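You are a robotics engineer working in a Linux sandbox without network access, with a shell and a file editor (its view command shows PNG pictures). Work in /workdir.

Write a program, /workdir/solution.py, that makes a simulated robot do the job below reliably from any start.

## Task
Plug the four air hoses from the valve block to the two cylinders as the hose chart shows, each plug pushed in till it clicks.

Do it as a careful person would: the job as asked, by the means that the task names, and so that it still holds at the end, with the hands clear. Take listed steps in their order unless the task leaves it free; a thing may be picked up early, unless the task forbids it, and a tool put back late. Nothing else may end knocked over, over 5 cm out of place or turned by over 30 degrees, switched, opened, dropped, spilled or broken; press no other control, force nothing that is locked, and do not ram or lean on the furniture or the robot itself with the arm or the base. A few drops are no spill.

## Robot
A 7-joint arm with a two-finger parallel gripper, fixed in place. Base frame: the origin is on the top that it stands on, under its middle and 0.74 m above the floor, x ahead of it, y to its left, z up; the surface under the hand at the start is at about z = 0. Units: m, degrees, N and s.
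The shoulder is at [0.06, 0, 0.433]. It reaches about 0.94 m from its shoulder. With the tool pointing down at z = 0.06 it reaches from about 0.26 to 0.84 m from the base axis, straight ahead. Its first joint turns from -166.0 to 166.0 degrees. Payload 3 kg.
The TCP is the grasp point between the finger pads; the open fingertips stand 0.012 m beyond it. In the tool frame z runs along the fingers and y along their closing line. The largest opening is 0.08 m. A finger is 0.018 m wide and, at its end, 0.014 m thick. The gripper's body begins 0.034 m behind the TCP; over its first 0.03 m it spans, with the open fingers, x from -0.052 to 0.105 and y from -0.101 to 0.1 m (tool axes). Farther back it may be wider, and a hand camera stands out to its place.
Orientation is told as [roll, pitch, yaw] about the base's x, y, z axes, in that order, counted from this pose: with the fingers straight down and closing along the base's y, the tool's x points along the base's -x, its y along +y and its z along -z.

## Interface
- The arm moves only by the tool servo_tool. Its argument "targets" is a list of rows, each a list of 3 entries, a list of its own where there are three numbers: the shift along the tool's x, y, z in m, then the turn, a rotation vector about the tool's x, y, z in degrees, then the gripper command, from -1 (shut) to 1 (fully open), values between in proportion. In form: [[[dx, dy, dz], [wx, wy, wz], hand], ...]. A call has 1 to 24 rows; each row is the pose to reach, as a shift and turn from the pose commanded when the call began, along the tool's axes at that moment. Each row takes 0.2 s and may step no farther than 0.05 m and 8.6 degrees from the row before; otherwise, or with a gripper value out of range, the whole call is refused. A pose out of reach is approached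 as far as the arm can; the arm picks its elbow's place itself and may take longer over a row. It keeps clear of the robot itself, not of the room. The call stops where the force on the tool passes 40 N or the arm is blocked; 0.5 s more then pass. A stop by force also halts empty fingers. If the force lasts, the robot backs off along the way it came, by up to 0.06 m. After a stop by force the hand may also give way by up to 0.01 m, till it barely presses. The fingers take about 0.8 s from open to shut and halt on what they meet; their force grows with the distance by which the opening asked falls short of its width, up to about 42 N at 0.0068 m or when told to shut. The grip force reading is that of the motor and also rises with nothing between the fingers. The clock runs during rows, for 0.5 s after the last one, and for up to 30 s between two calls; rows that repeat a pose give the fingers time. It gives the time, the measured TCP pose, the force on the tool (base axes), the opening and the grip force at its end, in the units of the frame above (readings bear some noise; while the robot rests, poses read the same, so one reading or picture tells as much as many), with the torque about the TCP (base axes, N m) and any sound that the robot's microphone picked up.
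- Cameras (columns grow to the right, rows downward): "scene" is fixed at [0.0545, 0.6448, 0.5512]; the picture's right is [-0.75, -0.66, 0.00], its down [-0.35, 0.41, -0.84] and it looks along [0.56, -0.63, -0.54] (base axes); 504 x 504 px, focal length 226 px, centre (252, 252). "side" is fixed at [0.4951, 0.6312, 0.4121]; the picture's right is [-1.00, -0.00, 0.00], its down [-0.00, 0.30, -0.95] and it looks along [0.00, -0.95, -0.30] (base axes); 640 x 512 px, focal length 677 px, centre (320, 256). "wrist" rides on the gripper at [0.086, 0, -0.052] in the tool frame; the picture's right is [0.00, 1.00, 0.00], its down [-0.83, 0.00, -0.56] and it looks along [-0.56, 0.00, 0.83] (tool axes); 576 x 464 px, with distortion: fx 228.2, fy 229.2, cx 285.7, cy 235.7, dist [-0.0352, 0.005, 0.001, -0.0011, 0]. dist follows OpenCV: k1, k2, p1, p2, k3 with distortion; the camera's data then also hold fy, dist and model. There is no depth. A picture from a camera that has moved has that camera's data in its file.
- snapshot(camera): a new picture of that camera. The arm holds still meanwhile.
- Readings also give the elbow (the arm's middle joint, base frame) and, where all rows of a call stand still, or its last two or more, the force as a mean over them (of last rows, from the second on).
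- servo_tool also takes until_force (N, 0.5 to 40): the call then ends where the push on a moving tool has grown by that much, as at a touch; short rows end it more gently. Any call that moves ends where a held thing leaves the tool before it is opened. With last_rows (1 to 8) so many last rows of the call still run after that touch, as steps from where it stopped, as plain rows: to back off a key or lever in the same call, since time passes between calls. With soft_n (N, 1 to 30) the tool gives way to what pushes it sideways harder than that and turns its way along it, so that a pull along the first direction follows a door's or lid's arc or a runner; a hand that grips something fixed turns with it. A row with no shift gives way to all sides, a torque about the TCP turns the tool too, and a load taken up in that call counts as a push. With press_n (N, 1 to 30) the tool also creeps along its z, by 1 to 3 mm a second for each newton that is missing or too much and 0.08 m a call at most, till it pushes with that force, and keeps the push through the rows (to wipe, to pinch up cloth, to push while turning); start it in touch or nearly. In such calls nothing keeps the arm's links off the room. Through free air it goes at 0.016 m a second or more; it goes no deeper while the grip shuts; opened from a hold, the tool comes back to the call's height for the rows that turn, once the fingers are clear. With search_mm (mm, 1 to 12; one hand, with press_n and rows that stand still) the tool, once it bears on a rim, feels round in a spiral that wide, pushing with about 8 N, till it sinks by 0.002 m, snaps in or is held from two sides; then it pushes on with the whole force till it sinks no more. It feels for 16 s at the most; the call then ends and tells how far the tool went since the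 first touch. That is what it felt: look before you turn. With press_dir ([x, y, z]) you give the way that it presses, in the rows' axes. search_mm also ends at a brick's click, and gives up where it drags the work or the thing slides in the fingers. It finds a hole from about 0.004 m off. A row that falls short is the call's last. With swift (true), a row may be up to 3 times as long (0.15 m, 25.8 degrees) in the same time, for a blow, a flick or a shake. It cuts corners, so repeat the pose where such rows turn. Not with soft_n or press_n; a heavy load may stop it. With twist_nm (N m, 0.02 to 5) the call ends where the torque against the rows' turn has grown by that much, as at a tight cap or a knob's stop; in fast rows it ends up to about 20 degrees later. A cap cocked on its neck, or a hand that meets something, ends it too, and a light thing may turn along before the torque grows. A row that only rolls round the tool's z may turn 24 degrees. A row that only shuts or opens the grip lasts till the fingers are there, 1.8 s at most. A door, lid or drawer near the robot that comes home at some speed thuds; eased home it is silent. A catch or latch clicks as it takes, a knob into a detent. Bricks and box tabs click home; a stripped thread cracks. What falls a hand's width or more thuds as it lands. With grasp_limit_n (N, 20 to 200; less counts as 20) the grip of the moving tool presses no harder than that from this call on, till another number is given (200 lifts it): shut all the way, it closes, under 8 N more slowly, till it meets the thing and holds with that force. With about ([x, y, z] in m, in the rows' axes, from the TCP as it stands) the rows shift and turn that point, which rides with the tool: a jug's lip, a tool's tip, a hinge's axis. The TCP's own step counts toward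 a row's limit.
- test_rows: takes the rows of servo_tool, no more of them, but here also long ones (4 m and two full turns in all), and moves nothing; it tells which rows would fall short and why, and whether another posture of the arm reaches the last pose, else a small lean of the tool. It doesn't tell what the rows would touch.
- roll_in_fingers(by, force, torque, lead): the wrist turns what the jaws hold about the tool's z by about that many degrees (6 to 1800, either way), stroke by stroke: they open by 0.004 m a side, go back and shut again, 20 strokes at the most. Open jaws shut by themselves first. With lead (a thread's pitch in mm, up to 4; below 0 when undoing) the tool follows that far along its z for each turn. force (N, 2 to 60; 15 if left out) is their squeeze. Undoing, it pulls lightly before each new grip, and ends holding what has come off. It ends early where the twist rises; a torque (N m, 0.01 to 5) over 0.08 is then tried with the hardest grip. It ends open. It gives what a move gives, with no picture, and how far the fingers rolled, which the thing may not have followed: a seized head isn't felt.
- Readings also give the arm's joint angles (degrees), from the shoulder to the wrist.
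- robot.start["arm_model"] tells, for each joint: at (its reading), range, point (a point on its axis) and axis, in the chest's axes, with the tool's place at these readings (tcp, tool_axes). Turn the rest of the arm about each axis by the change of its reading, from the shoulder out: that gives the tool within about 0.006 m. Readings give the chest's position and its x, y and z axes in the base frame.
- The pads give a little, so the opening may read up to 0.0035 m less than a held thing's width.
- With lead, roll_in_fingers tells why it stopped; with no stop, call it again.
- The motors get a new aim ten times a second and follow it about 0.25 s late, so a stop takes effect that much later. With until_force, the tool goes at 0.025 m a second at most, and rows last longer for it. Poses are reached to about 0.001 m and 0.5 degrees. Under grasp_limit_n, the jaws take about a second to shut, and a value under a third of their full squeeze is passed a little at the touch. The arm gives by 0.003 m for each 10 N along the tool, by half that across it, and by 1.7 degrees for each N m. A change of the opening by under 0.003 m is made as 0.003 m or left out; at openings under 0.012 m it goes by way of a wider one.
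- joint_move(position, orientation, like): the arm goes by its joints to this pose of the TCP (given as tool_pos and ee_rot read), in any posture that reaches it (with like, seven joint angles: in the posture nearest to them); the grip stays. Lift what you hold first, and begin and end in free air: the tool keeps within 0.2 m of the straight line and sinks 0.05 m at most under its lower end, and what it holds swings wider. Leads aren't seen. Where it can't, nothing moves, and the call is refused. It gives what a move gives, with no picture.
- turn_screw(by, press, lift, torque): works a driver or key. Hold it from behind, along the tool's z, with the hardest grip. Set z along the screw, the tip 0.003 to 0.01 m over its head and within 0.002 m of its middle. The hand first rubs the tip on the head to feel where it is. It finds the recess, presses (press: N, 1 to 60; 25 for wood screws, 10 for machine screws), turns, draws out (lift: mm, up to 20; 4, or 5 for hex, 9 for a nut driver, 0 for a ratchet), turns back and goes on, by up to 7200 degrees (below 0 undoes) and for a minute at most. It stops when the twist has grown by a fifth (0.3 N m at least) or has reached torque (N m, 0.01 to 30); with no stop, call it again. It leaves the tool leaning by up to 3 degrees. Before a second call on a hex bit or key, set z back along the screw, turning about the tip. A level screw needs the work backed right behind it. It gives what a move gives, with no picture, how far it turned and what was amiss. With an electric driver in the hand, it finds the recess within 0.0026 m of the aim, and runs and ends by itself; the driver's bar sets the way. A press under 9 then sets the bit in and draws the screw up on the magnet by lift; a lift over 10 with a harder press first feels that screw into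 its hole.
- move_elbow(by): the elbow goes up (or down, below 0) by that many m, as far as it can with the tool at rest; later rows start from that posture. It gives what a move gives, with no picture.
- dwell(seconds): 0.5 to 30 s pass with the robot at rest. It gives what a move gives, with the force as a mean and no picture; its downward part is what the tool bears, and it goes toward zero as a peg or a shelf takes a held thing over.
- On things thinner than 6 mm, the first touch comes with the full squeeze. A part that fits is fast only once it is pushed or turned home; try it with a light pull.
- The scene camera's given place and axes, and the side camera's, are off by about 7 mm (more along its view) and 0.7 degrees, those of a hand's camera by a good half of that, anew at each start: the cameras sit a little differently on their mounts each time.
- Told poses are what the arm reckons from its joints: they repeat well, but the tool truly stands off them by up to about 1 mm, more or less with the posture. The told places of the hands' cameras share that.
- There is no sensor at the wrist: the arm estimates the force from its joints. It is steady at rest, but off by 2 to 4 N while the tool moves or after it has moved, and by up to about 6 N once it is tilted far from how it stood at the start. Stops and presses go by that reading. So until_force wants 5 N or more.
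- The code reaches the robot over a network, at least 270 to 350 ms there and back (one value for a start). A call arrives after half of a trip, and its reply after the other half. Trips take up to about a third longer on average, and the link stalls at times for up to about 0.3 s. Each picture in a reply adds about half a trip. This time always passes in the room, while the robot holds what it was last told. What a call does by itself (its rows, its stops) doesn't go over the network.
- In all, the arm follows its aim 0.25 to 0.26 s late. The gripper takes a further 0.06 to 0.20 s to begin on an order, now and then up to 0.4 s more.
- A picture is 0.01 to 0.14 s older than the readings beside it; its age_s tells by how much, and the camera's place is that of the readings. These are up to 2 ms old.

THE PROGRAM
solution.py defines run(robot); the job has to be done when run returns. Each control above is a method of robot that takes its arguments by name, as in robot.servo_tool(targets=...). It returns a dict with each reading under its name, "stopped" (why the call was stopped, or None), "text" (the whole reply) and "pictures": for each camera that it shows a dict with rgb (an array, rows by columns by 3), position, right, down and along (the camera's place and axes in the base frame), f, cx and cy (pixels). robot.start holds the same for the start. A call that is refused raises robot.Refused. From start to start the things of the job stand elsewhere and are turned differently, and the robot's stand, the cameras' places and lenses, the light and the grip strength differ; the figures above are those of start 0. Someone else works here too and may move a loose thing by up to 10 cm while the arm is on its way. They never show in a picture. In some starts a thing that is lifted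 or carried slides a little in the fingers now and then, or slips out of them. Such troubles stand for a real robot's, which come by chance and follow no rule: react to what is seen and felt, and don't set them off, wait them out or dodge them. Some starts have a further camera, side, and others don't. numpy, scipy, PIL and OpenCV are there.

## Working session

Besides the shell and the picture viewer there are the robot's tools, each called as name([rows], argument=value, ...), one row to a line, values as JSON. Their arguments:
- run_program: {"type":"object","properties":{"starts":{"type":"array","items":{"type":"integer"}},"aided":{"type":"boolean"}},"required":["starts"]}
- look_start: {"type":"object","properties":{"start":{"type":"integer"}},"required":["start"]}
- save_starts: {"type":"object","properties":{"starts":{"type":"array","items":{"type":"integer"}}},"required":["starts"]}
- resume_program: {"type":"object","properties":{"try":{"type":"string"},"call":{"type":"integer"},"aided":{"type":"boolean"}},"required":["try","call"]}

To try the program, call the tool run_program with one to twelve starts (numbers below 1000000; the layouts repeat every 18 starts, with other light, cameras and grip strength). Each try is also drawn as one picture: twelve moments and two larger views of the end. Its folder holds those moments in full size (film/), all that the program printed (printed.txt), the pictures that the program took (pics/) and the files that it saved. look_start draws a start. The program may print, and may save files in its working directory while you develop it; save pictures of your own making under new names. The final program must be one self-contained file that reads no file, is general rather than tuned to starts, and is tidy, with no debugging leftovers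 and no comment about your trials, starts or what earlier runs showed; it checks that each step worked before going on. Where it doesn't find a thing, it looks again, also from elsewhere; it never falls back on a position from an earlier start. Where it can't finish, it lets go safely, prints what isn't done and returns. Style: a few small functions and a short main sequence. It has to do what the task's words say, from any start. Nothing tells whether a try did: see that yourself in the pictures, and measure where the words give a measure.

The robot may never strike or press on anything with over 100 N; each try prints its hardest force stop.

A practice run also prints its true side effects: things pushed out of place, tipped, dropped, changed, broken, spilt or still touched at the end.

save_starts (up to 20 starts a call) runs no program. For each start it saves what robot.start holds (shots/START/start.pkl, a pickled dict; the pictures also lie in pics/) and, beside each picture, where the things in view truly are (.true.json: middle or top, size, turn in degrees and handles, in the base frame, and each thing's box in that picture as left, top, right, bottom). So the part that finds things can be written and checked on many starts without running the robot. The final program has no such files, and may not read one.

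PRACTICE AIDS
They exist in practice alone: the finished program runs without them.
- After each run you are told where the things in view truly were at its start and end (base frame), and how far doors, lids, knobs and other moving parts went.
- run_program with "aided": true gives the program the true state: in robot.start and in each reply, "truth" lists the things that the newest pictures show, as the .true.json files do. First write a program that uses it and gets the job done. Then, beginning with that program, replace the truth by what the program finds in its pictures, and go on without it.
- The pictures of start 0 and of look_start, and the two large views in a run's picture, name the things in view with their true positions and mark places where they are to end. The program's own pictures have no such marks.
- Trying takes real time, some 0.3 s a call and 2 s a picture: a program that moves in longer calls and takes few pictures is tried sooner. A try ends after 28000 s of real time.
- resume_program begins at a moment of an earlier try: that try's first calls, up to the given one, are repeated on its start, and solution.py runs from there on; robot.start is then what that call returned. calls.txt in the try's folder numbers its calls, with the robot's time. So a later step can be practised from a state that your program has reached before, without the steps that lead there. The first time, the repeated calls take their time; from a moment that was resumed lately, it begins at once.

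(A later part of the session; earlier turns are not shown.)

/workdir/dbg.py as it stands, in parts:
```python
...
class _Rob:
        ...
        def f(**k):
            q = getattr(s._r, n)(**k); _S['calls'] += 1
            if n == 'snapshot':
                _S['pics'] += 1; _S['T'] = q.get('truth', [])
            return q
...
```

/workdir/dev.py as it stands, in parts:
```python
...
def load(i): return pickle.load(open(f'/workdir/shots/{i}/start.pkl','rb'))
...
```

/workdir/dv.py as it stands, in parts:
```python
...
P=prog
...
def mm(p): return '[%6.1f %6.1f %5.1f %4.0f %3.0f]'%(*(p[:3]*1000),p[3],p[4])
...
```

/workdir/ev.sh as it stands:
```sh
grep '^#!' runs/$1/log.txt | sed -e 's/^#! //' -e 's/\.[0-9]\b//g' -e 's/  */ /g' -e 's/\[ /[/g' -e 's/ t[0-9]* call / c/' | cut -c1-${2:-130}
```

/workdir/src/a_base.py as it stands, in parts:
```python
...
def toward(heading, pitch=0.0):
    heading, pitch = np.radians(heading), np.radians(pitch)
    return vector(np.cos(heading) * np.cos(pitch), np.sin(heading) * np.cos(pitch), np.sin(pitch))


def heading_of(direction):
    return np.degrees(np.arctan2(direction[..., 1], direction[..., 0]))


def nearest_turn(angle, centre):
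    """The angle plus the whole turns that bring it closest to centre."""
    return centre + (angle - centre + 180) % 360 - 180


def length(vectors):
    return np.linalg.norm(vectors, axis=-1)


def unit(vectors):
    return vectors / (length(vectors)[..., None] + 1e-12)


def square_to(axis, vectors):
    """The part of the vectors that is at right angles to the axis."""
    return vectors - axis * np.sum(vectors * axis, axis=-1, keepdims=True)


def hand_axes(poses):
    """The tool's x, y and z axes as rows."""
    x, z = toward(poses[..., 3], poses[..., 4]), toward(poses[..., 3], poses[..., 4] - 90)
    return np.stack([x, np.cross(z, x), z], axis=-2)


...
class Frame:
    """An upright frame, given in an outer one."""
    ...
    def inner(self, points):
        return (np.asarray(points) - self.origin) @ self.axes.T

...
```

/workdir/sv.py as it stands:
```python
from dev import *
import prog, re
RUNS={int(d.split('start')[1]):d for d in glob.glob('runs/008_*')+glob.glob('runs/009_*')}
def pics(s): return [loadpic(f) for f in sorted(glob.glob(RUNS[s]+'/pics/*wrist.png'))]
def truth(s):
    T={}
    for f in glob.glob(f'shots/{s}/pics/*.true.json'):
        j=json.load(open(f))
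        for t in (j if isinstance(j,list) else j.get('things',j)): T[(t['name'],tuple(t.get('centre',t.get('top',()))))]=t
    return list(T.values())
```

View /workdir/v/a.png

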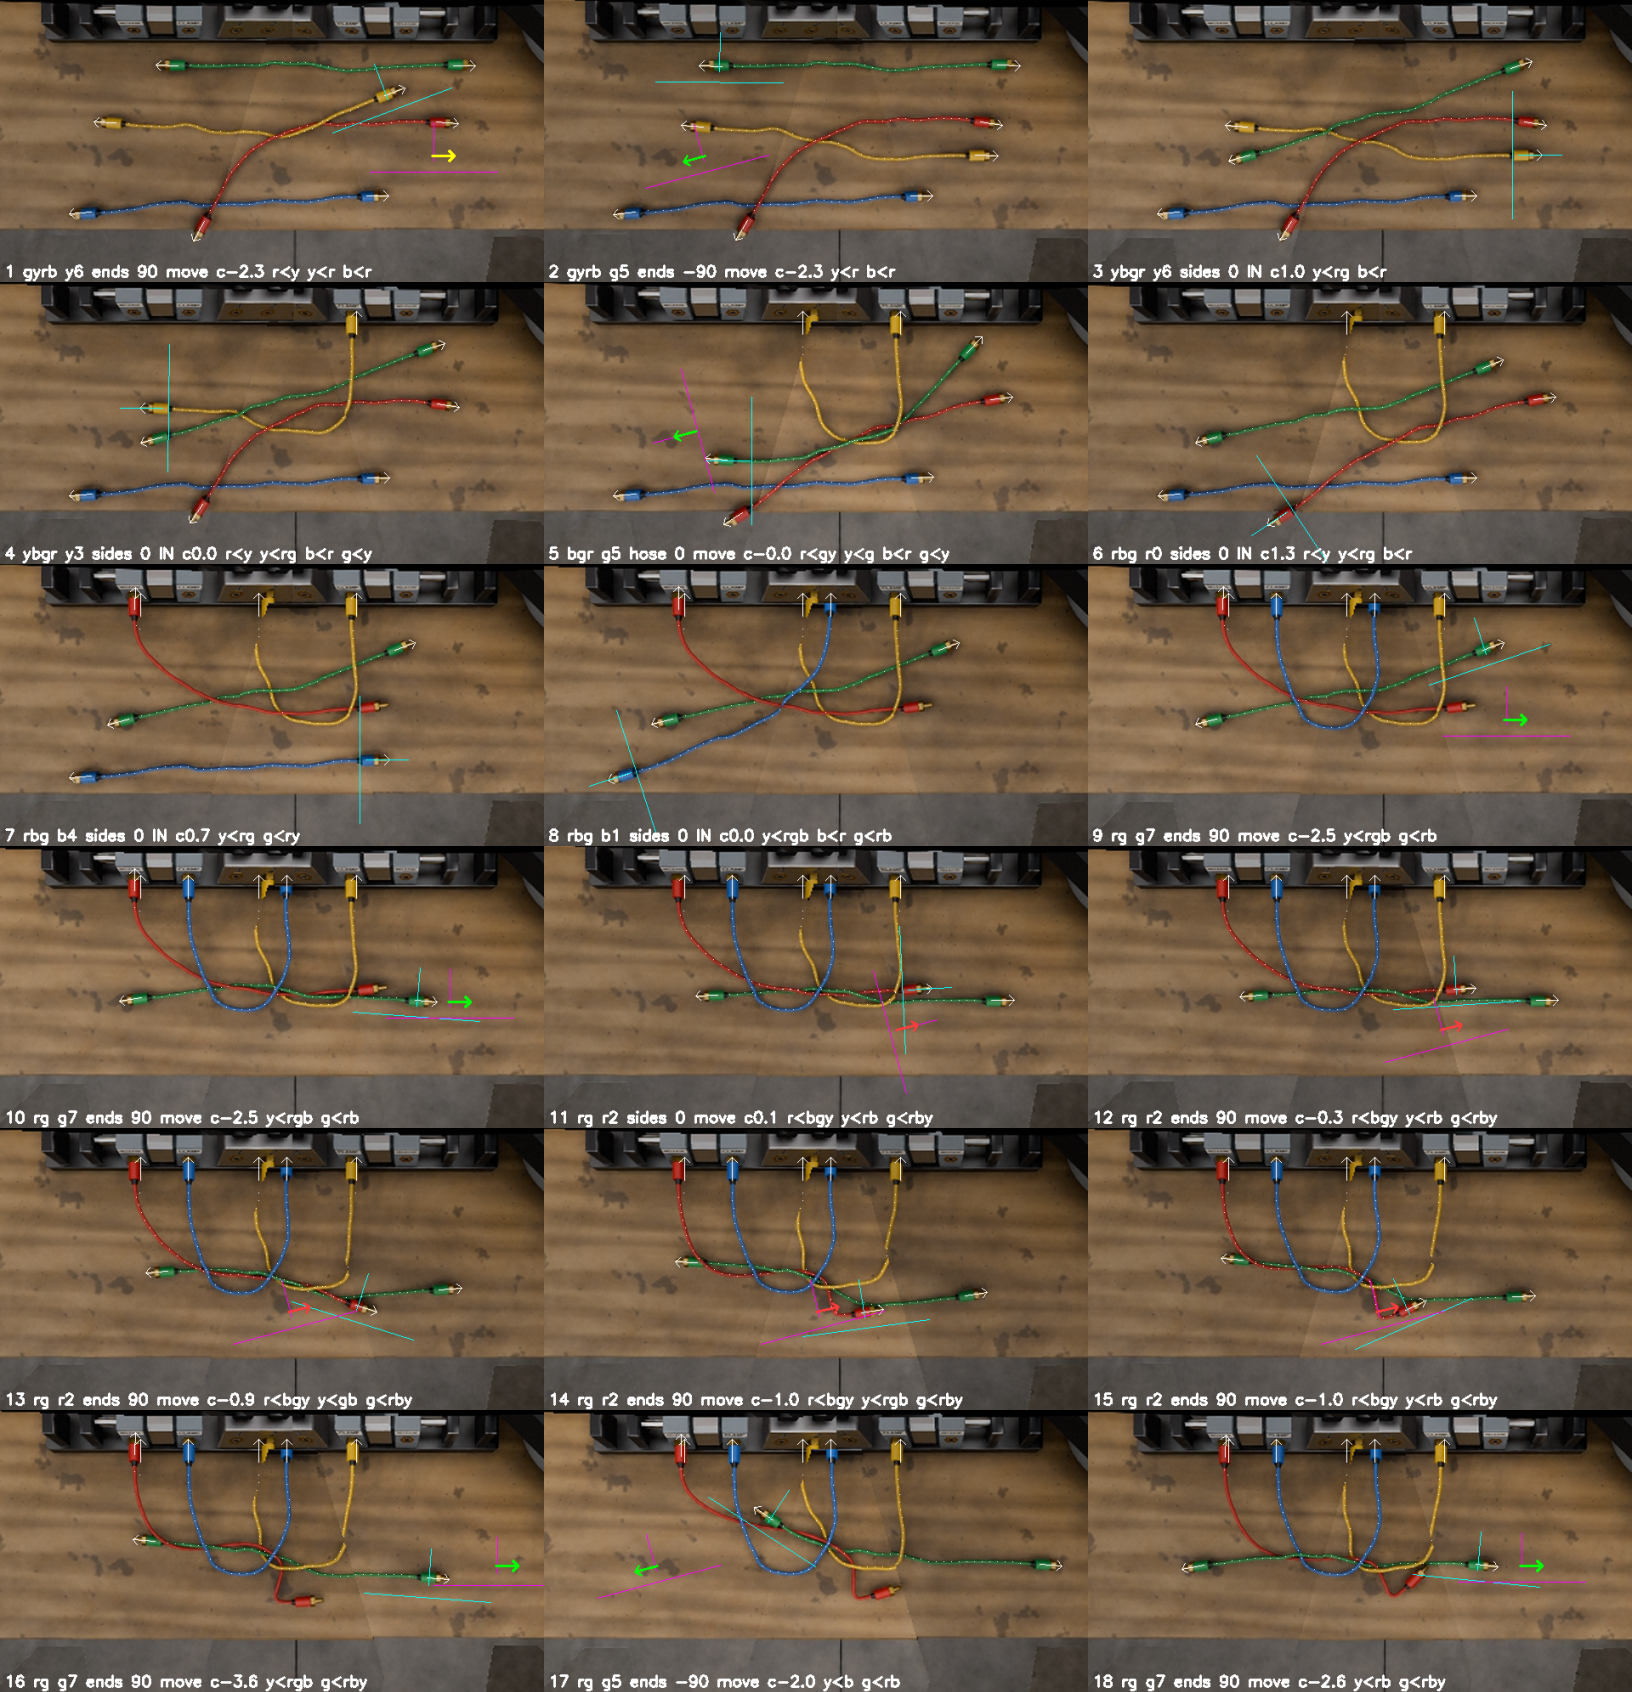

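```bash
cd /workdir && cat > t14.py <<'EOF'
from dv import *
import re
D=[]
for d in glob.glob('runs/01[12]_*'):
    st=pickle.load(open(d+'/step01.pkl','rb'));f=P.Frame(*st['frame']);on=False
    for l in open(d+'/log.txt'):
        on|=l.startswith('## sockets')
        m=re.match(r'  t(\d+) \[(.*?)\] e \[(.*?)\] .* q \[(.*?)\]',l)
        if m and on:
            p=np.array([float(a) for a in m[2].split()]);p[:3]/=1000;q=[int(a) for a in m[4].split(',')]
            if abs(q[2])<35 and np.abs([float(a) for a in m[3].split()]).max()<3: D.append((*p,*f.inner([0.06,0,0.433]),f.facing,*q))
D=np.array(D);q=D[:,9:];print(len(D))
true=np.sqrt(0.261+0.2566*np.cos(np.radians(q[:,3]-26.8)))
def model(k):
    poses=D[:,:5];z=P.hand_axes(np.c_[poses,0*poses[:,0]])[...,2,:];flange=poses[:,:3]-0.207*z-D[:,5:8]
    radial=P.unit(flange*[1,1,0]);offset=P.unit(P.square_to(z,radial))
    for _ in range(3):
        wrist=flange-0.088*offset;reach=P.length(wrist)
        bend=np.arccos(np.clip((reach**2+0.0476)/(0.7856*reach),-1,1))
        fore=P.toward(P.heading_of(wrist),np.degrees(np.arcsin(wrist[:,2]/reach)-bend)-12)
        a=P.square_to(z,fore);s=np.sum(a*radial,-1,keepdims=True)
        if k is not None: offset=P.unit(a*np.tanh(s/k[1])+k[0]*P.square_to(z,radial))
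    roll=P.nearest_turn(P.heading_of(offset),-D[:,8])-poses[:,3]+225
    upper=75.4-np.degrees(np.arcsin(wrist[:,2]/reach)+np.arccos(np.clip((reach**2-0.0476)/(0.6532*reach),-1,1)))
    return reach,roll,upper
for k in (None,(0.05,0.01),(0.1,0.1),(0.2,0.1),(0.3,0.2)):
    r,roll,up=model(k);e=r-true;er=roll-q[:,6];
    print(k,'reach err',np.round(np.percentile(e,[1,10,50,90,99]),3),'far',np.round(np.percentile(e[true>0.65],[1,50,99]),3),'roll',np.round(np.percentile(er,[1,10,50,90,99])),'q2',np.round(np.percentile(up-q[:,1],[1,10,50,90,99])))
print(q.min(0),q.max(0))
r,roll,up=model(None)
for i in np.argsort(q[:,6])[:60:6]: print(mm(D[i,:5]),q[i].astype(int),round(roll[i]))
EOF
python3 t14.py; python3 -c "
from dev import *
for j in load(0)['arm_model']['joints'] if 'joints' in load(0)['arm_model'] else load(0)['arm_model']: print(j if not isinstance(j,dict) else j['range'],end=' ')"; bash ev.sh 012_start8 | grep -v 'STOP.*force on the tool changed' | cut -d' ' -f1,11- | tr '\n' ';'
```

```text
1197
None reach err [-0.085 -0.044 -0.009 -0.     0.002] far [-0.01  -0.001  0.001] roll [-75.   4.  46. 109. 119.] q2 [-8. -7. -1.  1.  4.]
(0.05, 0.01) reach err [-0.082 -0.028 -0.002  0.01   0.045] far [-0.009 -0.     0.003] roll [-102.   30.   52.   80.  139.] q2 [-9. -8. -1.  0. 13.]
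(0.1, 0.1) reach err [-0.082 -0.035 -0.003  0.007  0.022] far [-0.009 -0.     0.002] roll [-92.  25.  54.  82. 131.] q2 [-9. -8. -1.  0. 12.]
(0.2, 0.1) reach err [-0.082 -0.043 -0.004  0.004  0.011] far [-0.01  -0.001  0.002] roll [-81.  23.  54.  94. 127.] q2 [-9. -8. -1.  0. 10.]
(0.3, 0.2) reach err [-0.082 -0.044 -0.006  0.002  0.006] far [-0.01  -0.001  0.002] roll [-77.  22.  52. 103. 121.] q2 [-9. -7. -1.  0.  9.]
[ -66.  -13.  -34.   33. -163.  -25. -178.] [ 68.  85.  34. 174. 118. 104.  62.]
[ 170.3 -188.7  13.8  285   5] [ -31   60    1   92   -3   22 -178] -134
[ 150.0 -298.0  76.2  270  15] [ -32   64   -6   77    6   24 -174] -126
[ 200.8 -178.2 115.2  274  15] [ -24   44   -6  111    5   11 -172] -123
[ 165.0 -273.0  16.2  270  15] [ -32   69   -4   78    1   19 -169] -124
[ 179.9 -205.8  95.2  269  15] [ -20   58  -11   87   11   22 -169] -117
[ 179.9 -205.8  35.2  269  15] [ -21   66  -10   81   10   19 -168] -117
[ 270.6 -173.2 115.2  274  15] [ -15   46   -9  107    6   14 -165] -117
[ 296.8 -116.5  16.7  306  15] [ -30   59    9  101  -36    7 -162] -144
[ 238.3 -156.0  45.0  271   5] [ -16   75   -9   58   10   44 -161] -113
[ 181.0  -20.0 112.8  270   5] [ -18   31   -4  135    3   10 -159] -112
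at range point axis slides tcp tool_axes 1 | r2 sides 0 [125 145 8 98 0] -> [180 225 8 90 0];2 | y6 ends 90 [58 259 8 86 0] -> [150 300 8 75 0];3 | g7 hose 0 [88 154 3 145 0] -> [223 338 3 75 0];4 | g5 sides 0 [113 -12 8 256 0] -> IN;5 | g7 sides 0 [232 387 8 89 0] -> IN;6 | y3 ends -90 [38 -115 8 262 0] -> [120 -125 8 270 0];7 | y3 sides 0 [117 -124 8 271 0] -> IN;8 | y6 sides 0 [146 327 8 95 0] -> IN;9 | r0 sides 0 [179 -206 8 271 0] -> IN;10 | r2 sides 0 [169 149 8 89 0] -> [225 100 8 90 0];;11 | b1 sides 0 [231 -201 7 268 0] -> IN;12 | b4 sides 0 [239 197 8 74 0] -> IN;13 | r2 hose 0 [174 46 3 90 0] -> [253 -54 3 105 0];;14 | r2 sides 0 [164 145 8 92 0] -> [225 50 8 105 0];;15 | r2 ends 90 [164 145 8 94 0] -> [225 50 8 105 0];;16 | r2 hose 0 [170 70 3 101 0] -> [246 -28 3 105 0];;17 | r2 hose 0 [170 22 3 79 0] -> [259 -79 3 105 0];;18 | r2 hose 0 [172 46 3 90 0] -> [253 -54 3 105 0];;19 | r2 ends 90 [164 145 8 92 0] -> [225 50 8 105 0];;20 | r2 sides 180 [149 139 8 98 0] -> [255 50 8 90 0];21 | r2 sides 0 [268 64 8 48 0] -> IN;steps;
```

```bash
cd /workdir && ls && wc -l src/*.py && cat src/a_base.py src/b_arm.py
```

```text
__pycache__
ba.py
build.py
cal.pkl
cal2.pkl
col.py
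dbg.py
dev.py
dv.py
ev.sh
exp.py
m1.py
m2.py
m3.py
pics
prog.py
runs
shots
show.py
solution.py
src
src_v1
start0
sv.py
t1.py
t10.py
t11.py
t12.py
t13.py
t14.py
t2.py
t3.py
t4.py
t5.py
t6.py
t7.py
t8.py
t9.py
tail.py
v
x0.npy
  203 src/a_base.py
   90 src/b_arm.py
  105 src/c_rail.py
  128 src/d_plugs.py
   92 src/e_scene.py
  224 src/f_plan.py
  205 src/g_act.py
 1047 total
"""Plugs the four air hoses into the valve block and the cylinders as the hose chart shows.

Everything is found with the wrist camera. Lengths are in metres and angles in degrees.
Once the rail with the sockets is found, all places are in its frame: x out of the sockets,
y along them from left to right, z up from the bench. A hand pose is the array
(x, y, z, heading, lean): the TCP, the way that the camera's side faces, and the lean backwards.
"""
from dataclasses import dataclass, replace
from itertools import combinations, permutations, product

import cv2
import numpy as np
from scipy.optimize import least_squares
from scipy.sparse import coo_matrix
from scipy.sparse.csgraph import dijkstra
from scipy.spatial.transform import Rotation

UP = np.array([0.0, 0.0, 1.0])
COLOURS = ("red", "yellow", "blue", "green")
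INWARD = 180.0  # the heading into the sockets

# The parts' measures.
SOCKET_Y = np.array([-0.2075, -0.132, -0.066, -0.022, 0.022, 0.066, 0.132, 0.2075])
SOCKET_Z = 0.040
BLOCK_TOP, SOLENOID_TOP = 0.066, 0.090
SLEEVE_RADIUS = 0.008
SEATED_X = 0.0172  # of the middle of a plug's sleeve, once it is home
HOSE_SPAN = 0.435  # between the middles of a straight hose's sleeves
STAND = (-0.025, 0.04, 0.185, 0.185, 0.105)  # the robot's plate in the base frame: middle, half sides and top


class Trouble(Exception):
    """Something that the job cannot go on without is missing."""


# ---------------------------------------------------------------- geometry

def vector(x, y, z):
    return np.stack(np.broadcast_arrays(x, y, z), axis=-1).astype(float)


def toward(heading, pitch=0.0):
    heading, pitch = np.radians(heading), np.radians(pitch)
    return vector(np.cos(heading) * np.cos(pitch), np.sin(heading) * np.cos(pitch), np.sin(pitch))


def heading_of(direction):
    return np.degrees(np.arctan2(direction[..., 1], direction[..., 0]))


def nearest_turn(angle, centre):
    """The angle plus the whole turns that bring it closest to centre."""
    return centre + (angle - centre + 180) % 360 - 180


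def length(vectors):
    return np.linalg.norm(vectors, axis=-1)


def unit(vectors):
    return vectors / (length(vectors)[..., None] + 1e-12)


def square_to(axis, vectors):
    """The part of the vectors that is at right angles to the axis."""
    return vectors - axis * np.sum(vectors * axis, axis=-1, keepdims=True)


def hand_axes(poses):
    """The tool's x, y and z axes as rows."""
    x, z = toward(poses[..., 3], poses[..., 4]), toward(poses[..., 3], poses[..., 4] - 90)
    return np.stack([x, np.cross(z, x), z], axis=-2)


def shifted(pose, x=0.0, y=0.0, z=0.0):
    return pose + np.array([x, y, z, 0, 0])


def ramp(values, low, high):
    return np.clip((values - low) / (high - low), 0, 1)


def climb(score, start, steps, rounds=20):
    """Hill climbing with shrinking steps; score rates many rows of parameters at once."""
    moves = np.array(list(product(*[(0, -step, step) if step else (0,) for step in steps])))
    best, scale = np.array(start, float), 1.0
    for _ in range(rounds):
        scores = score(best + scale * moves)
        best = best + scale * moves[scores.argmax()]
        if scores.argmax() == 0:
            scale /= 2
        if scale < 0.06:
            break
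    return best, scores.max()


@dataclass
class Frame:
    """An upright frame, given in an outer one."""
    origin: np.ndarray
    facing: float

    @property
    def axes(self):
        return np.array([toward(self.facing), toward(self.facing + 90), UP])

    def outer(self, points):
        return self.origin + np.asarray(points) @ self.axes

    def inner(self, points):
        return (np.asarray(points) - self.origin) @ self.axes.T

    def moved(self, x, y, turn):
        return Frame(self.outer([x, y, 0]), self.facing + turn)


# ---------------------------------------------------------------- pictures

class View:
    """A picture from the wrist camera, placed in a frame."""

    def __init__(self, picture, frame, mount, tcp, tool, opening):
        self.rgb = np.asarray(picture["rgb"])
        self.told_place = frame.inner(picture["position"])
        self.told_axes = unit(np.array([picture[k] for k in ("right", "down", "along")])) @ frame.axes.T
        self.lens = np.array([[picture["f"], 0, picture["cx"]],
                              [0, picture.get("fy", picture["f"]), picture["cy"]], [0, 0, 1]])
        self.dist = np.array(picture.get("dist", [0] * 5), float)
        self.remount(mount)
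        self.free = self.free_of_hand(tcp, tool, opening / 2)
        self.maps = colour_maps(self.rgb, self.free)

    def remount(self, mount):
        """Corrects the told camera pose by a shift and a turn in the camera's own axes."""
        self.place = self.told_place + mount[:3] @ self.told_axes
        self.axes = Rotation.from_rotvec(mount[3:]).as_matrix() @ self.told_axes

    def project(self, points):
        local = np.float32((points - self.place) @ self.axes.T)
        depth = np.maximum(local[..., 2], 1e-3)
        x, y = np.clip(local[..., 0] / depth, -2, 2), np.clip(local[..., 1] / depth, -2, 2)
        k1, k2, p1, p2, k3 = np.float32(self.dist)
        r2 = x * x + y * y
        gain = 1 + r2 * (k1 + r2 * (k2 + r2 * k3))
        bent = np.stack([x * gain + 2 * p1 * x * y + p2 * (r2 + 2 * x * x),
                         y * gain + 2 * p2 * x * y + p1 * (r2 + 2 * y * y)], axis=-1)
        return np.float32(bent * np.diag(self.lens)[:2] + self.lens[:2, 2])

    def rays(self, pixels):
        """The directions to the pixels, in the camera's axes."""
        flat = cv2.undistortPoints(np.float64(pixels).reshape(-1, 1, 2), self.lens, self.dist)[:, 0]
        return unit(vector(flat[:, 0], flat[:, 1], 1))

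    def sample(self, names, points):
        """The named colour maps' values at points (rows x columns x 3), a layer for each name."""
        pixels = self.project(points)
        return np.array([cv2.remap(self.maps[name], pixels, None, cv2.INTER_LINEAR) for name in names])

    def free_of_hand(self, tcp, tool, half):
        free = np.ones(self.rgb.shape[:2], np.uint8)
        tip = [(-0.002, 0.014), (0.015, 0.014), (-0.002, -0.009), (0.02, -0.009)]
        root = [(0.002, -0.007), (0.02, -0.007), (0.002, -0.036), (0.034, -0.036)]
        for side, outline in product((-1, 1), (tip, root)):
            corners = np.array([(x, side * (half + y), z) for x in (-0.012, 0.012) for y, z in outline])
            cv2.fillConvexPoly(free, cv2.convexHull(np.int32(self.project(tcp + corners @ tool))), 0)
        free[int(self.project(tcp + np.array([0.02, 0, -0.031]) @ tool)[1]):] = 0
        return free


def colour_maps(rgb, free):
    """How much each pixel looks like each hose colour, like wood, brass, steel or something black."""
    image = cv2.GaussianBlur(np.float32(rgb), (0, 0), 0.7)
    red, green, blue = cv2.split(image)
    bright = image.max(axis=2)
    warmth = (red - blue) / (bright + 10)
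    hue = (green - blue) / np.maximum(red - blue, 1)
    woody = (warmth > 0.25) & (hue > 0.35) & (hue < 0.68) & (free > 0)
    wood_hue, wood_bright = (np.median(hue[woody]), np.median(bright[woody])) if woody.any() else (0.53, 150)
    scale = bright + 0.08 * wood_bright
    off_wood = (green - blue - wood_hue * (red - blue)) / scale
    maps = {"red": ramp(-off_wood, 0.07, 0.25) * ramp((red - green) / scale, 0.2, 0.35),
            "yellow": ramp(off_wood, 0.02, 0.09) * ramp((red - blue) / scale, 0.25, 0.4)
            * ramp((red - green) / scale, 0.0, 0.08),
            "blue": ramp((blue - red) / scale, 0.08, 0.35),
            "green": ramp((green - np.maximum(red, blue)) / scale, 0.04, 0.3),
            "wood": ramp(warmth, 0.15, 0.28) * ramp(abs(off_wood), 0.09, 0.04),
            "steel": ramp(warmth, 0.17, 0.05) * ramp(bright / wood_bright, 0.45, 0.7),
            "black": ramp(bright / wood_bright, 0.6, 0.35),
            "brass": warmth,
            "bright": bright / wood_bright,
            "seen": np.ones_like(bright)}
    maps["yellow"] *= 1 - cv2.dilate(maps["green"], np.ones((5, 5)))  # green on wood has a yellow fringe
    return {name: np.float32(values * free) for name, values in maps.items()}


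def peaks(image, count, radius, least):
    """The (row, column) of the highest local maxima."""
    top = (image == cv2.dilate(image, np.ones((2 * radius + 1,) * 2))) & (image > least)
    found = []
    for spot in np.argwhere(top)[np.argsort(-image[top])]:
        if len(found) < count and all(abs(spot - other).max() > radius for other in found):
            found.append(spot)
    return found


# ---------------------------------------------------------------- the arm

class Arm:
    """Moves the hand in a frame. Rows count from the commanded pose, so that pose is tracked as the aim."""

    def __init__(self, robot):
        self.robot = robot
        self.frame, self.mount = Frame(np.zeros(3), 0.0), np.zeros(6)
        self.aim = np.array([0, 0, 0, 180.0, 0])
        self.note(robot.start)
        self.opening = self.width
        self.resync()

    def note(self, reply):
        turn = Rotation.from_euler("xyz", reply["ee_rot"], degrees=True).as_matrix()
        self.tcp = self.frame.inner(reply["tool_pos"])
        self.tool = (turn * [-1, 1, -1]).T @ self.frame.axes.T
        self.width, self.reply = reply["width"], reply

    def resync(self):
        """Takes the measured pose for the aim: right after a stop, and in free air to cancel the servo's error."""
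        self.aim = np.array([*self.tcp, nearest_turn(heading_of(self.tool[0]), self.aim[3]),
                             np.degrees(np.arcsin(self.tool[0, 2]))])
        self.aim_axes = self.tool

    def adopt(self, frame):
        """Works in another frame from now on, which is given in the present one."""
        facing = nearest_turn(self.frame.facing + frame.facing, 45)
        self.aim[3] += self.frame.facing - facing
        self.frame = Frame(self.frame.outer(frame.origin), facing)
        self.note(self.reply)
        self.resync()

    def strain(self, poses):
        """How hard the poses are for the arm: 0 is easy, 1 is the limit of its reach or its wrist's turn."""
        z = hand_axes(poses)[..., 2, :]
        flange = poses[..., :3] - 0.207 * z - self.frame.inner([0.06, 0, 0.433])
        offset = unit(flange * [1, 1, 0])
        for _ in range(3):
            wrist = flange - 0.088 * offset
            reach = length(wrist)
            bend = np.arccos(np.clip((reach ** 2 + 0.0476) / (0.7856 * reach), -1, 1))
            forearm = toward(heading_of(wrist), np.degrees(np.arcsin(wrist[..., 2] / reach) - bend) - 12)
            offset = unit(square_to(z, flange - wrist + 0.384 * forearm))
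        roll = nearest_turn(heading_of(offset), -self.frame.facing) - poses[..., 3] + 225
        return np.max([(reach - 0.66) / 0.05, (0.33 - reach) / 0.08, (abs(roll) - 135) / 22, 0 * reach], axis=0)

    def follow(self, *stations, step=0.04, turn=7.0, hold=0, **options):
        """Runs straight from station to station; False if the arm was stopped."""
        poses, hand = [self.aim], float(np.clip(self.opening / 0.04 - 1, -1, 1))
        for station in stations:
            change = station - poses[-1]
            count = int(max(length(change[:3]) / step, length(change[3:]) / turn)) + 1
            poses += list(np.linspace(poses[-1], station, count + 1)[1:])
        poses = np.array(poses[1:] + poses[-1:] * hold)
        for part in np.array_split(poses, (len(poses) + 23) // 24):
            shifts = (part[:, :3] - self.aim[:3]) @ self.aim_axes.T
            turns = Rotation.from_matrix(self.aim_axes @ hand_axes(part).swapaxes(1, 2)).as_rotvec(degrees=True)
            rows = [[shift.tolist(), rotation.tolist(), hand] for shift, rotation in zip(shifts, turns)]
            self.note(self.robot.servo_tool(targets=rows, **options))
            self.aim, self.aim_axes = part[-1].copy(), hand_axes(part[-1])
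            if self.reply["stopped"] or "press_n" in options or length(self.tcp - self.aim[:3]) > 0.02:
                self.resync()
                return False
        return True

    def travel(self, pose, height=0.12):
        """Goes to the pose by way of a height that is clear of everything on the bench."""
        height = max(height, min(self.aim[2], pose[2]))
        rise = [shifted(self.aim, z=height - self.aim[2])] if self.aim[2] < height - 0.005 else []
        return self.follow(*rise, shifted(pose, z=max(height - pose[2], 0)), pose)

    def grip(self, opening, **options):
        self.opening = opening
        self.follow(self.aim, hold=1, **options)

    def look(self):
        picture = self.robot.snapshot(camera="wrist")["pictures"]["wrist"]
        return View(picture, self.frame, self.mount, self.tcp, self.tool, self.width)

    def look_from(self, pose):
        """A view with the fingers wide open, from the pose or as near to it as the arm reaches with ease."""
        pose = np.array(pose, float)
        inward = unit((self.frame.inner(np.zeros(3)) - pose[:3]) * [1, 1, 0]) * 0.01
        choices = np.array([shifted(pose, *(k * inward)) for k in sorted(range(-15, 16), key=abs)])
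        self.opening = 0.08
        self.travel(choices[np.maximum(self.strain(choices), 0.6).argmin()])
        return self.look()
```

```bash
cd /workdir && cat src/c_rail.py src/d_plugs.py
```

```text
# ---------------------------------------------------------------- the rail, the camera's mount and the chart

def rail_marks():
    """Places on and around the rail, with the colour map that they should show and its weight."""
    def both_sides(xs, ys, z):
        return np.array([(x, side * y, z) for x, y, side in product(xs, ys, (-1, 1))])
    return [("steel", 0.375, both_sides((-0.01, -0.04), (0.123, 0.141, 0.1985, 0.2165), BLOCK_TOP)),
            ("black", 0.25, both_sides((-0.021, -0.04), (0.016, 0.028, 0.06, 0.072), SOLENOID_TOP)),
            ("black", 0.125, both_sides((-0.02, -0.04), (0.265, 0.29, 0.315), 0.03)),
            ("wood", 0.25, both_sides((0.03, 0.06, -0.125), (0.04, 0.13, 0.21, 0.3), 0.0))]


def search_rail(view, cell=0.006, span=0.9):
    """The best pose of the rail out of all places and turns on the bench, and its match (0 to 1)."""
    steps = np.arange(-span, span, cell)
    floor = vector(view.place[0] + steps[:, None], view.place[1] + steps, 0)
    pad, size = int(0.36 / cell), len(steps)
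    layers = [(np.pad(view.sample([name], floor + marks[0, 2] * UP)[0], pad) * weight / len(marks), marks)
              for name, weight, marks in rail_marks()]
    best = (None, -1)
    for facing in np.arange(0, 360, 1.5):
        total = np.zeros((size, size), np.float32)
        for layer, marks in layers:
            for row, column, _ in np.int32(np.round(marks @ Frame(0, facing).axes / cell)) + pad:
                total += layer[row:row + size, column:column + size]
        if total.max() > best[1]:
            best = (Frame(floor.reshape(-1, 3)[total.argmax()], facing), total.max())
    return best


def facing_the_hoses(view, rail):
    """The rail looks much the same from behind: its front is where the hoses lie."""
    def hose_share(frame):
        area = frame.outer(vector(np.arange(0.01, 0.28, 0.002)[:, None], np.arange(-0.3, 0.3, 0.002), 0.003))
        wood, *hoses = view.sample(["wood", "red", "blue", "green"], area)
        return np.sum(sum(hoses) * (cv2.blur(wood, (15, 15)) > 0.5))
    return max(rail, rail.moved(-0.055, 0, 180), key=hose_share)


def calibrate(views):
    """The correction of the camera's mount that makes the rays to the same specks meet."""
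    sift, matcher, pairs = cv2.SIFT_create(contrastThreshold=0.015), cv2.BFMatcher(), []
    found = [sift.detectAndCompute(cv2.cvtColor(view.rgb, cv2.COLOR_RGB2GRAY),
                                   cv2.erode(view.free, np.ones((15, 15)))) for view in views]
    for i, j in combinations([k for k, (specks, _) in enumerate(found) if len(specks) > 10], 2):
        good = [a for a, b in matcher.knnMatch(found[i][1], found[j][1], k=2) if a.distance < 0.75 * b.distance]
        if len(good) > 3:
            pairs.append((views[i], views[i].rays([found[i][0][match.queryIdx].pt for match in good]),
                          views[j], views[j].rays([found[j][0][match.trainIdx].pt for match in good])))

    def misses(mount):
        for view in views:
            view.remount(mount)
        parts = [mount / 0.01]
        for first, a, second, b in pairs:
            a, b, base = a @ first.axes, b @ second.axes, unit(second.place - first.place)
            spread = np.linalg.norm(np.cross([a, b], base), axis=(0, 2)) + 1e-6
            parts.append(first.lens[0, 0] * (np.cross(a, b) @ base) / spread)
        return np.concatenate(parts)

    mount = np.zeros(6)
    for pixels in (3, 1, 0.5):
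        mount = least_squares(misses, mount, bounds=(-0.025, 0.025), loss="cauchy", f_scale=pixels, x_scale=0.01).x
    for view in views:
        view.remount(mount)
    return mount


def socket_match(views, moves):
    """How well dark holes in brass rings show at the sockets, for each move (x, y, turn) of the rail."""
    circle = toward(90, np.arange(0, 360, 45))
    rings = np.concatenate([radius * circle for radius in (0.001, 0.002, 0.0035, 0.0045, 0.0062, 0.0075, 0.011)])
    weights = np.repeat([[0, 0, -1, 0, 1, 1, -1], [-1, -1, 0, 1, 1, 0, 0]], len(circle), axis=1) / 16
    scores = []
    for view, y in product(views, SOCKET_Y):
        if abs(view.place[1] - y) < 0.2:
            holes = vector(moves[:, 0], moves[:, 1], SOCKET_Z) + y * toward(90 + moves[:, 2])
            scores.append(np.einsum("mpk,mk->p", view.sample(["brass", "bright"], holes[:, None] + rings), weights))
    return np.mean(scores, axis=0)


def fit_sockets(views):
    """The move (x, y, turn) that sets the rail's frame exactly on its sockets, and how well they match."""
    steps = np.arange(-0.027, 0.0271, 0.0015)
    moves = np.array(list(product(steps, steps, np.arange(-4, 4.1, 0.4))))
    return climb(lambda rows: socket_match(views, rows), moves[socket_match(views, moves).argmax()],
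                 (0.001, 0.001, 0.25))


def read_chart(view):
    """The sockets' colours from left to right, from the chart's row of eight dots; None if unclear."""
    on_card = cv2.blur(view.maps["steel"], (21, 21)) > 0.4
    dots = [(colour, spot[::-1]) for colour in COLOURS
            for spot in peaks(cv2.GaussianBlur(view.maps[colour], (0, 0), 2) * on_card, 6, 8, 0.12)]
    if len(dots) < 8:
        return None
    rays = view.rays([pixel for _, pixel in dots])
    for first, second in combinations(rays, 2):
        in_line = np.flatnonzero(abs(rays @ unit(np.cross(first, second))) < 0.012)
        row = [dots[k][0] for k in sorted(in_line, key=lambda k: rays[k, 0])]
        if len(row) == 8 and set(row[2:6]) == set(row[:2] + row[6:]) == set(COLOURS):
            return row
    return None


# ---------------------------------------------------------------- plugs and hoses

CELL = 0.002
BENCH = vector(np.arange(-0.09, 0.42, CELL)[:, None], np.arange(-0.5, 0.5, CELL), 0)


def cells(points):
    """The row and column of the bench's grid that lie under the points."""
    index = np.int32(np.round((points[..., :2] - BENCH[0, 0, :2]) / CELL))
    return tuple(np.clip(index[..., k], 0, BENCH.shape[k] - 1) for k in (0, 1))


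@dataclass(eq=False)
class Plug:
    colour: str
    pose: np.ndarray  # the middle of the sleeve, then the nipple's heading and pitch
    match: float = 0.0
    socket: int = None  # where it belongs
    home: bool = False

    def at(self, along, across=0.0):
        return plug_points(self.pose, along, across)


def plug_points(poses, along, across=0.0):
    """Places along and beside the axes of plugs."""
    along, across = (np.asarray(a, float)[..., None] for a in np.broadcast_arrays(along, across))
    poses = poses[..., None, :] if along.ndim > 1 else poses
    return poses[..., :3] + along * toward(poses[..., 3], poses[..., 4]) + across * toward(poses[..., 3] + 90)


def plug_marks(colour):
    """Spots on and beside a plug (along, across, toward the camera) with weights for its colour and for black."""
    def ring(alongs, radius, angles):
        return [(a, radius * np.sin(t), radius * np.cos(t)) for a, t in product(alongs, np.radians(angles))]
    sleeve, front = (-0.008, -0.004, 0, 0.004, 0.008), float(colour != "yellow")  # brass looks yellow too
    parts = [(ring(sleeve, 0.008, (-50, 50)), 0.6, 0.0),
             (ring(sleeve, 0.0105, (-90, 90)), -0.6, 0.0),
             (ring((-0.0095,), 0.008, (-25, 0, 25)), 0.15, -0.15),
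             (ring((-0.0145,), 0.0055, (-35, 0, 35)), -0.15, 0.15),
             (ring((0.0095,), 0.008, (-25, 0, 25)), 0.15, 0.0),
             (ring((0.0145,), 0.008, (-25, 0, 25)), -0.15 * front, -0.05),
             (ring((-0.018, -0.023), 0.0075, (-90, 90)), -0.15, 0.0),
             (ring((-0.022, -0.026, -0.03), 0.003, (0,)), 0.2, -0.05),
             (ring((0.037, 0.042, 0.047), 0.002, (0,)), -0.2, 0.0)]
    marks = np.array([(*spot, own / len(spots), black / len(spots)) for spots, own, black in parts for spot in spots])
    return marks[:, :3], marks[:, 3:].T


def plug_match(views, colour, poses):
    """How well a plug of the colour shows at each pose, in the mean over the views (about 1 at best)."""
    spots, weights = plug_marks(colour)
    axis, scores = toward(poses[:, 3], poses[:, 4]), []
    for view in views:
        facing = unit(square_to(axis, view.place - poses[:, :3]))
        points = poses[:, None, :3] + spots @ np.stack([axis, np.cross(axis, facing), facing], axis=1)
        scores.append(np.einsum("mpk,mk->p", view.sample([colour, "black"], points), weights))
    return np.mean(scores, axis=0)


def views_of(views, point):
    """The views that show the point and what is round it, the steepest first."""
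    around = point + 0.016 * toward(np.arange(0, 360, 45))[None]
    clear = [view for view in views if view.sample(["seen"], around).mean() > 0.85]
    return sorted(clear, key=lambda view: -unit(view.place - point)[2])


def fit_plug(views, colour, spot):
    """The plug that best matches the views, somewhere on the line of sight to a spot on the bench."""
    views = views_of(views, spot)
    if not views:
        return Plug(colour, np.append(spot, [0, 0]))

    def score(poses):
        sunk = np.maximum(SLEEVE_RADIUS + 0.012 * abs(np.sin(np.radians(poses[:, 4]))) - poses[:, 2], 0)
        tilted = abs(poses[:, 4]) * (poses[:, 2] < 0.03)
        return plug_match(views, colour, poses) - 2 * poses[:, 2] - 30 * sunk - tilted / 400

    stereo, sight = len(views) > 1, (views[0].place - spot) / (views[0].place - spot)[2]
    starts = np.array([(*spot + (z - spot[2]) * sight, heading, pitch)
                       for z in np.arange(SLEEVE_RADIUS, 0.08 if stereo else 0.01, 0.008)
                       for heading, pitch in product(range(0, 360, 15), (0, -35, 35) if z > 0.02 else (0,))])
    starts = np.concatenate([np.column_stack([plug_points(starts, along), starts[:, 3:]])
                             for along in (-0.01, -0.005, 0, 0.005)])
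    scores = score(starts)
    first = starts[scores.argmax()]
    reverse = starts[np.argmax(scores - 9 * (toward(starts[:, 3]) @ toward(first[3]) > 0))]
    pose, _ = max((climb(score, start, (0.002, 0.002, 0.002 * stereo, 6, 8 * stereo)) for start in (first, reverse)),
                  key=lambda fit: fit[1])
    return Plug(colour, pose, plug_match(views, colour, pose[None])[0])


def bench_maps(views, z):
    """The colour maps on the bench's grid, each cell from the view that sees it most steeply."""
    names = COLOURS + ("brass", "seen")
    layers = np.array([view.sample(names, BENCH + z * UP) for view in views])
    steepness = np.array([unit(view.place - BENCH)[..., 2] for view in views]) * (layers[:, -1] > 0.99)
    return dict(zip(names, np.take_along_axis(layers, steepness.argmax(axis=0)[None, None], axis=0)[0]))


def find_plugs(views, colour, layer):
    """Up to two plugs of the colour, from the thick spots in its map of the bench."""
    thick = cv2.GaussianBlur(layer, (0, 0), 2.2) - cv2.GaussianBlur(layer, (0, 0), 7)
    in_front = np.where(BENCH[..., 0] > 0, 1, 0.5)
    fits = [fit_plug(views, colour, BENCH[row, column] + SLEEVE_RADIUS * UP)
            for row, column in peaks(thick * in_front, 7, 7, 0.15)]
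    found = []
    for plug in sorted(fits, key=lambda fit: -fit.match):
        if plug.match > 0.45 and all(length(plug.at(0) - other.at(0)) > 0.02 for other in found):
            found.append(plug)
    return found[:2]


def trace(own, others, start, end=None):
    """The places along a hose, from start to end or else to the farthest place that its colour leads to."""
    price = (1 + (1 - own) * (30 - 25 * others)).ravel()
    index = np.arange(own.size).reshape(own.shape)
    links = [(index[1:], index[:-1], 1), (index[:, 1:], index[:, :-1], 1),
             (index[1:, 1:], index[:-1, :-1], 1.41), (index[1:, :-1], index[:-1, 1:], 1.41)]
    a, b, step = (np.concatenate([np.broadcast_to(link[k], link[0].shape).ravel() for link in links]) for k in range(3))
    graph = coo_matrix((step * (price[a] + price[b]) * CELL / 2, (a, b)), shape=(own.size,) * 2)
    cost, before = dijkstra(graph, directed=False, indices=index[cells(start)], return_predecessors=True)
    path = [np.argmax(cost * (cost < 1.6) * (own.ravel() > 0.6)) if end is None else index[cells(end)]]
    while before[path[-1]] >= 0:
        path.append(before[path[-1]])
    return BENCH.reshape(-1, 3)[path[::-1]]
```

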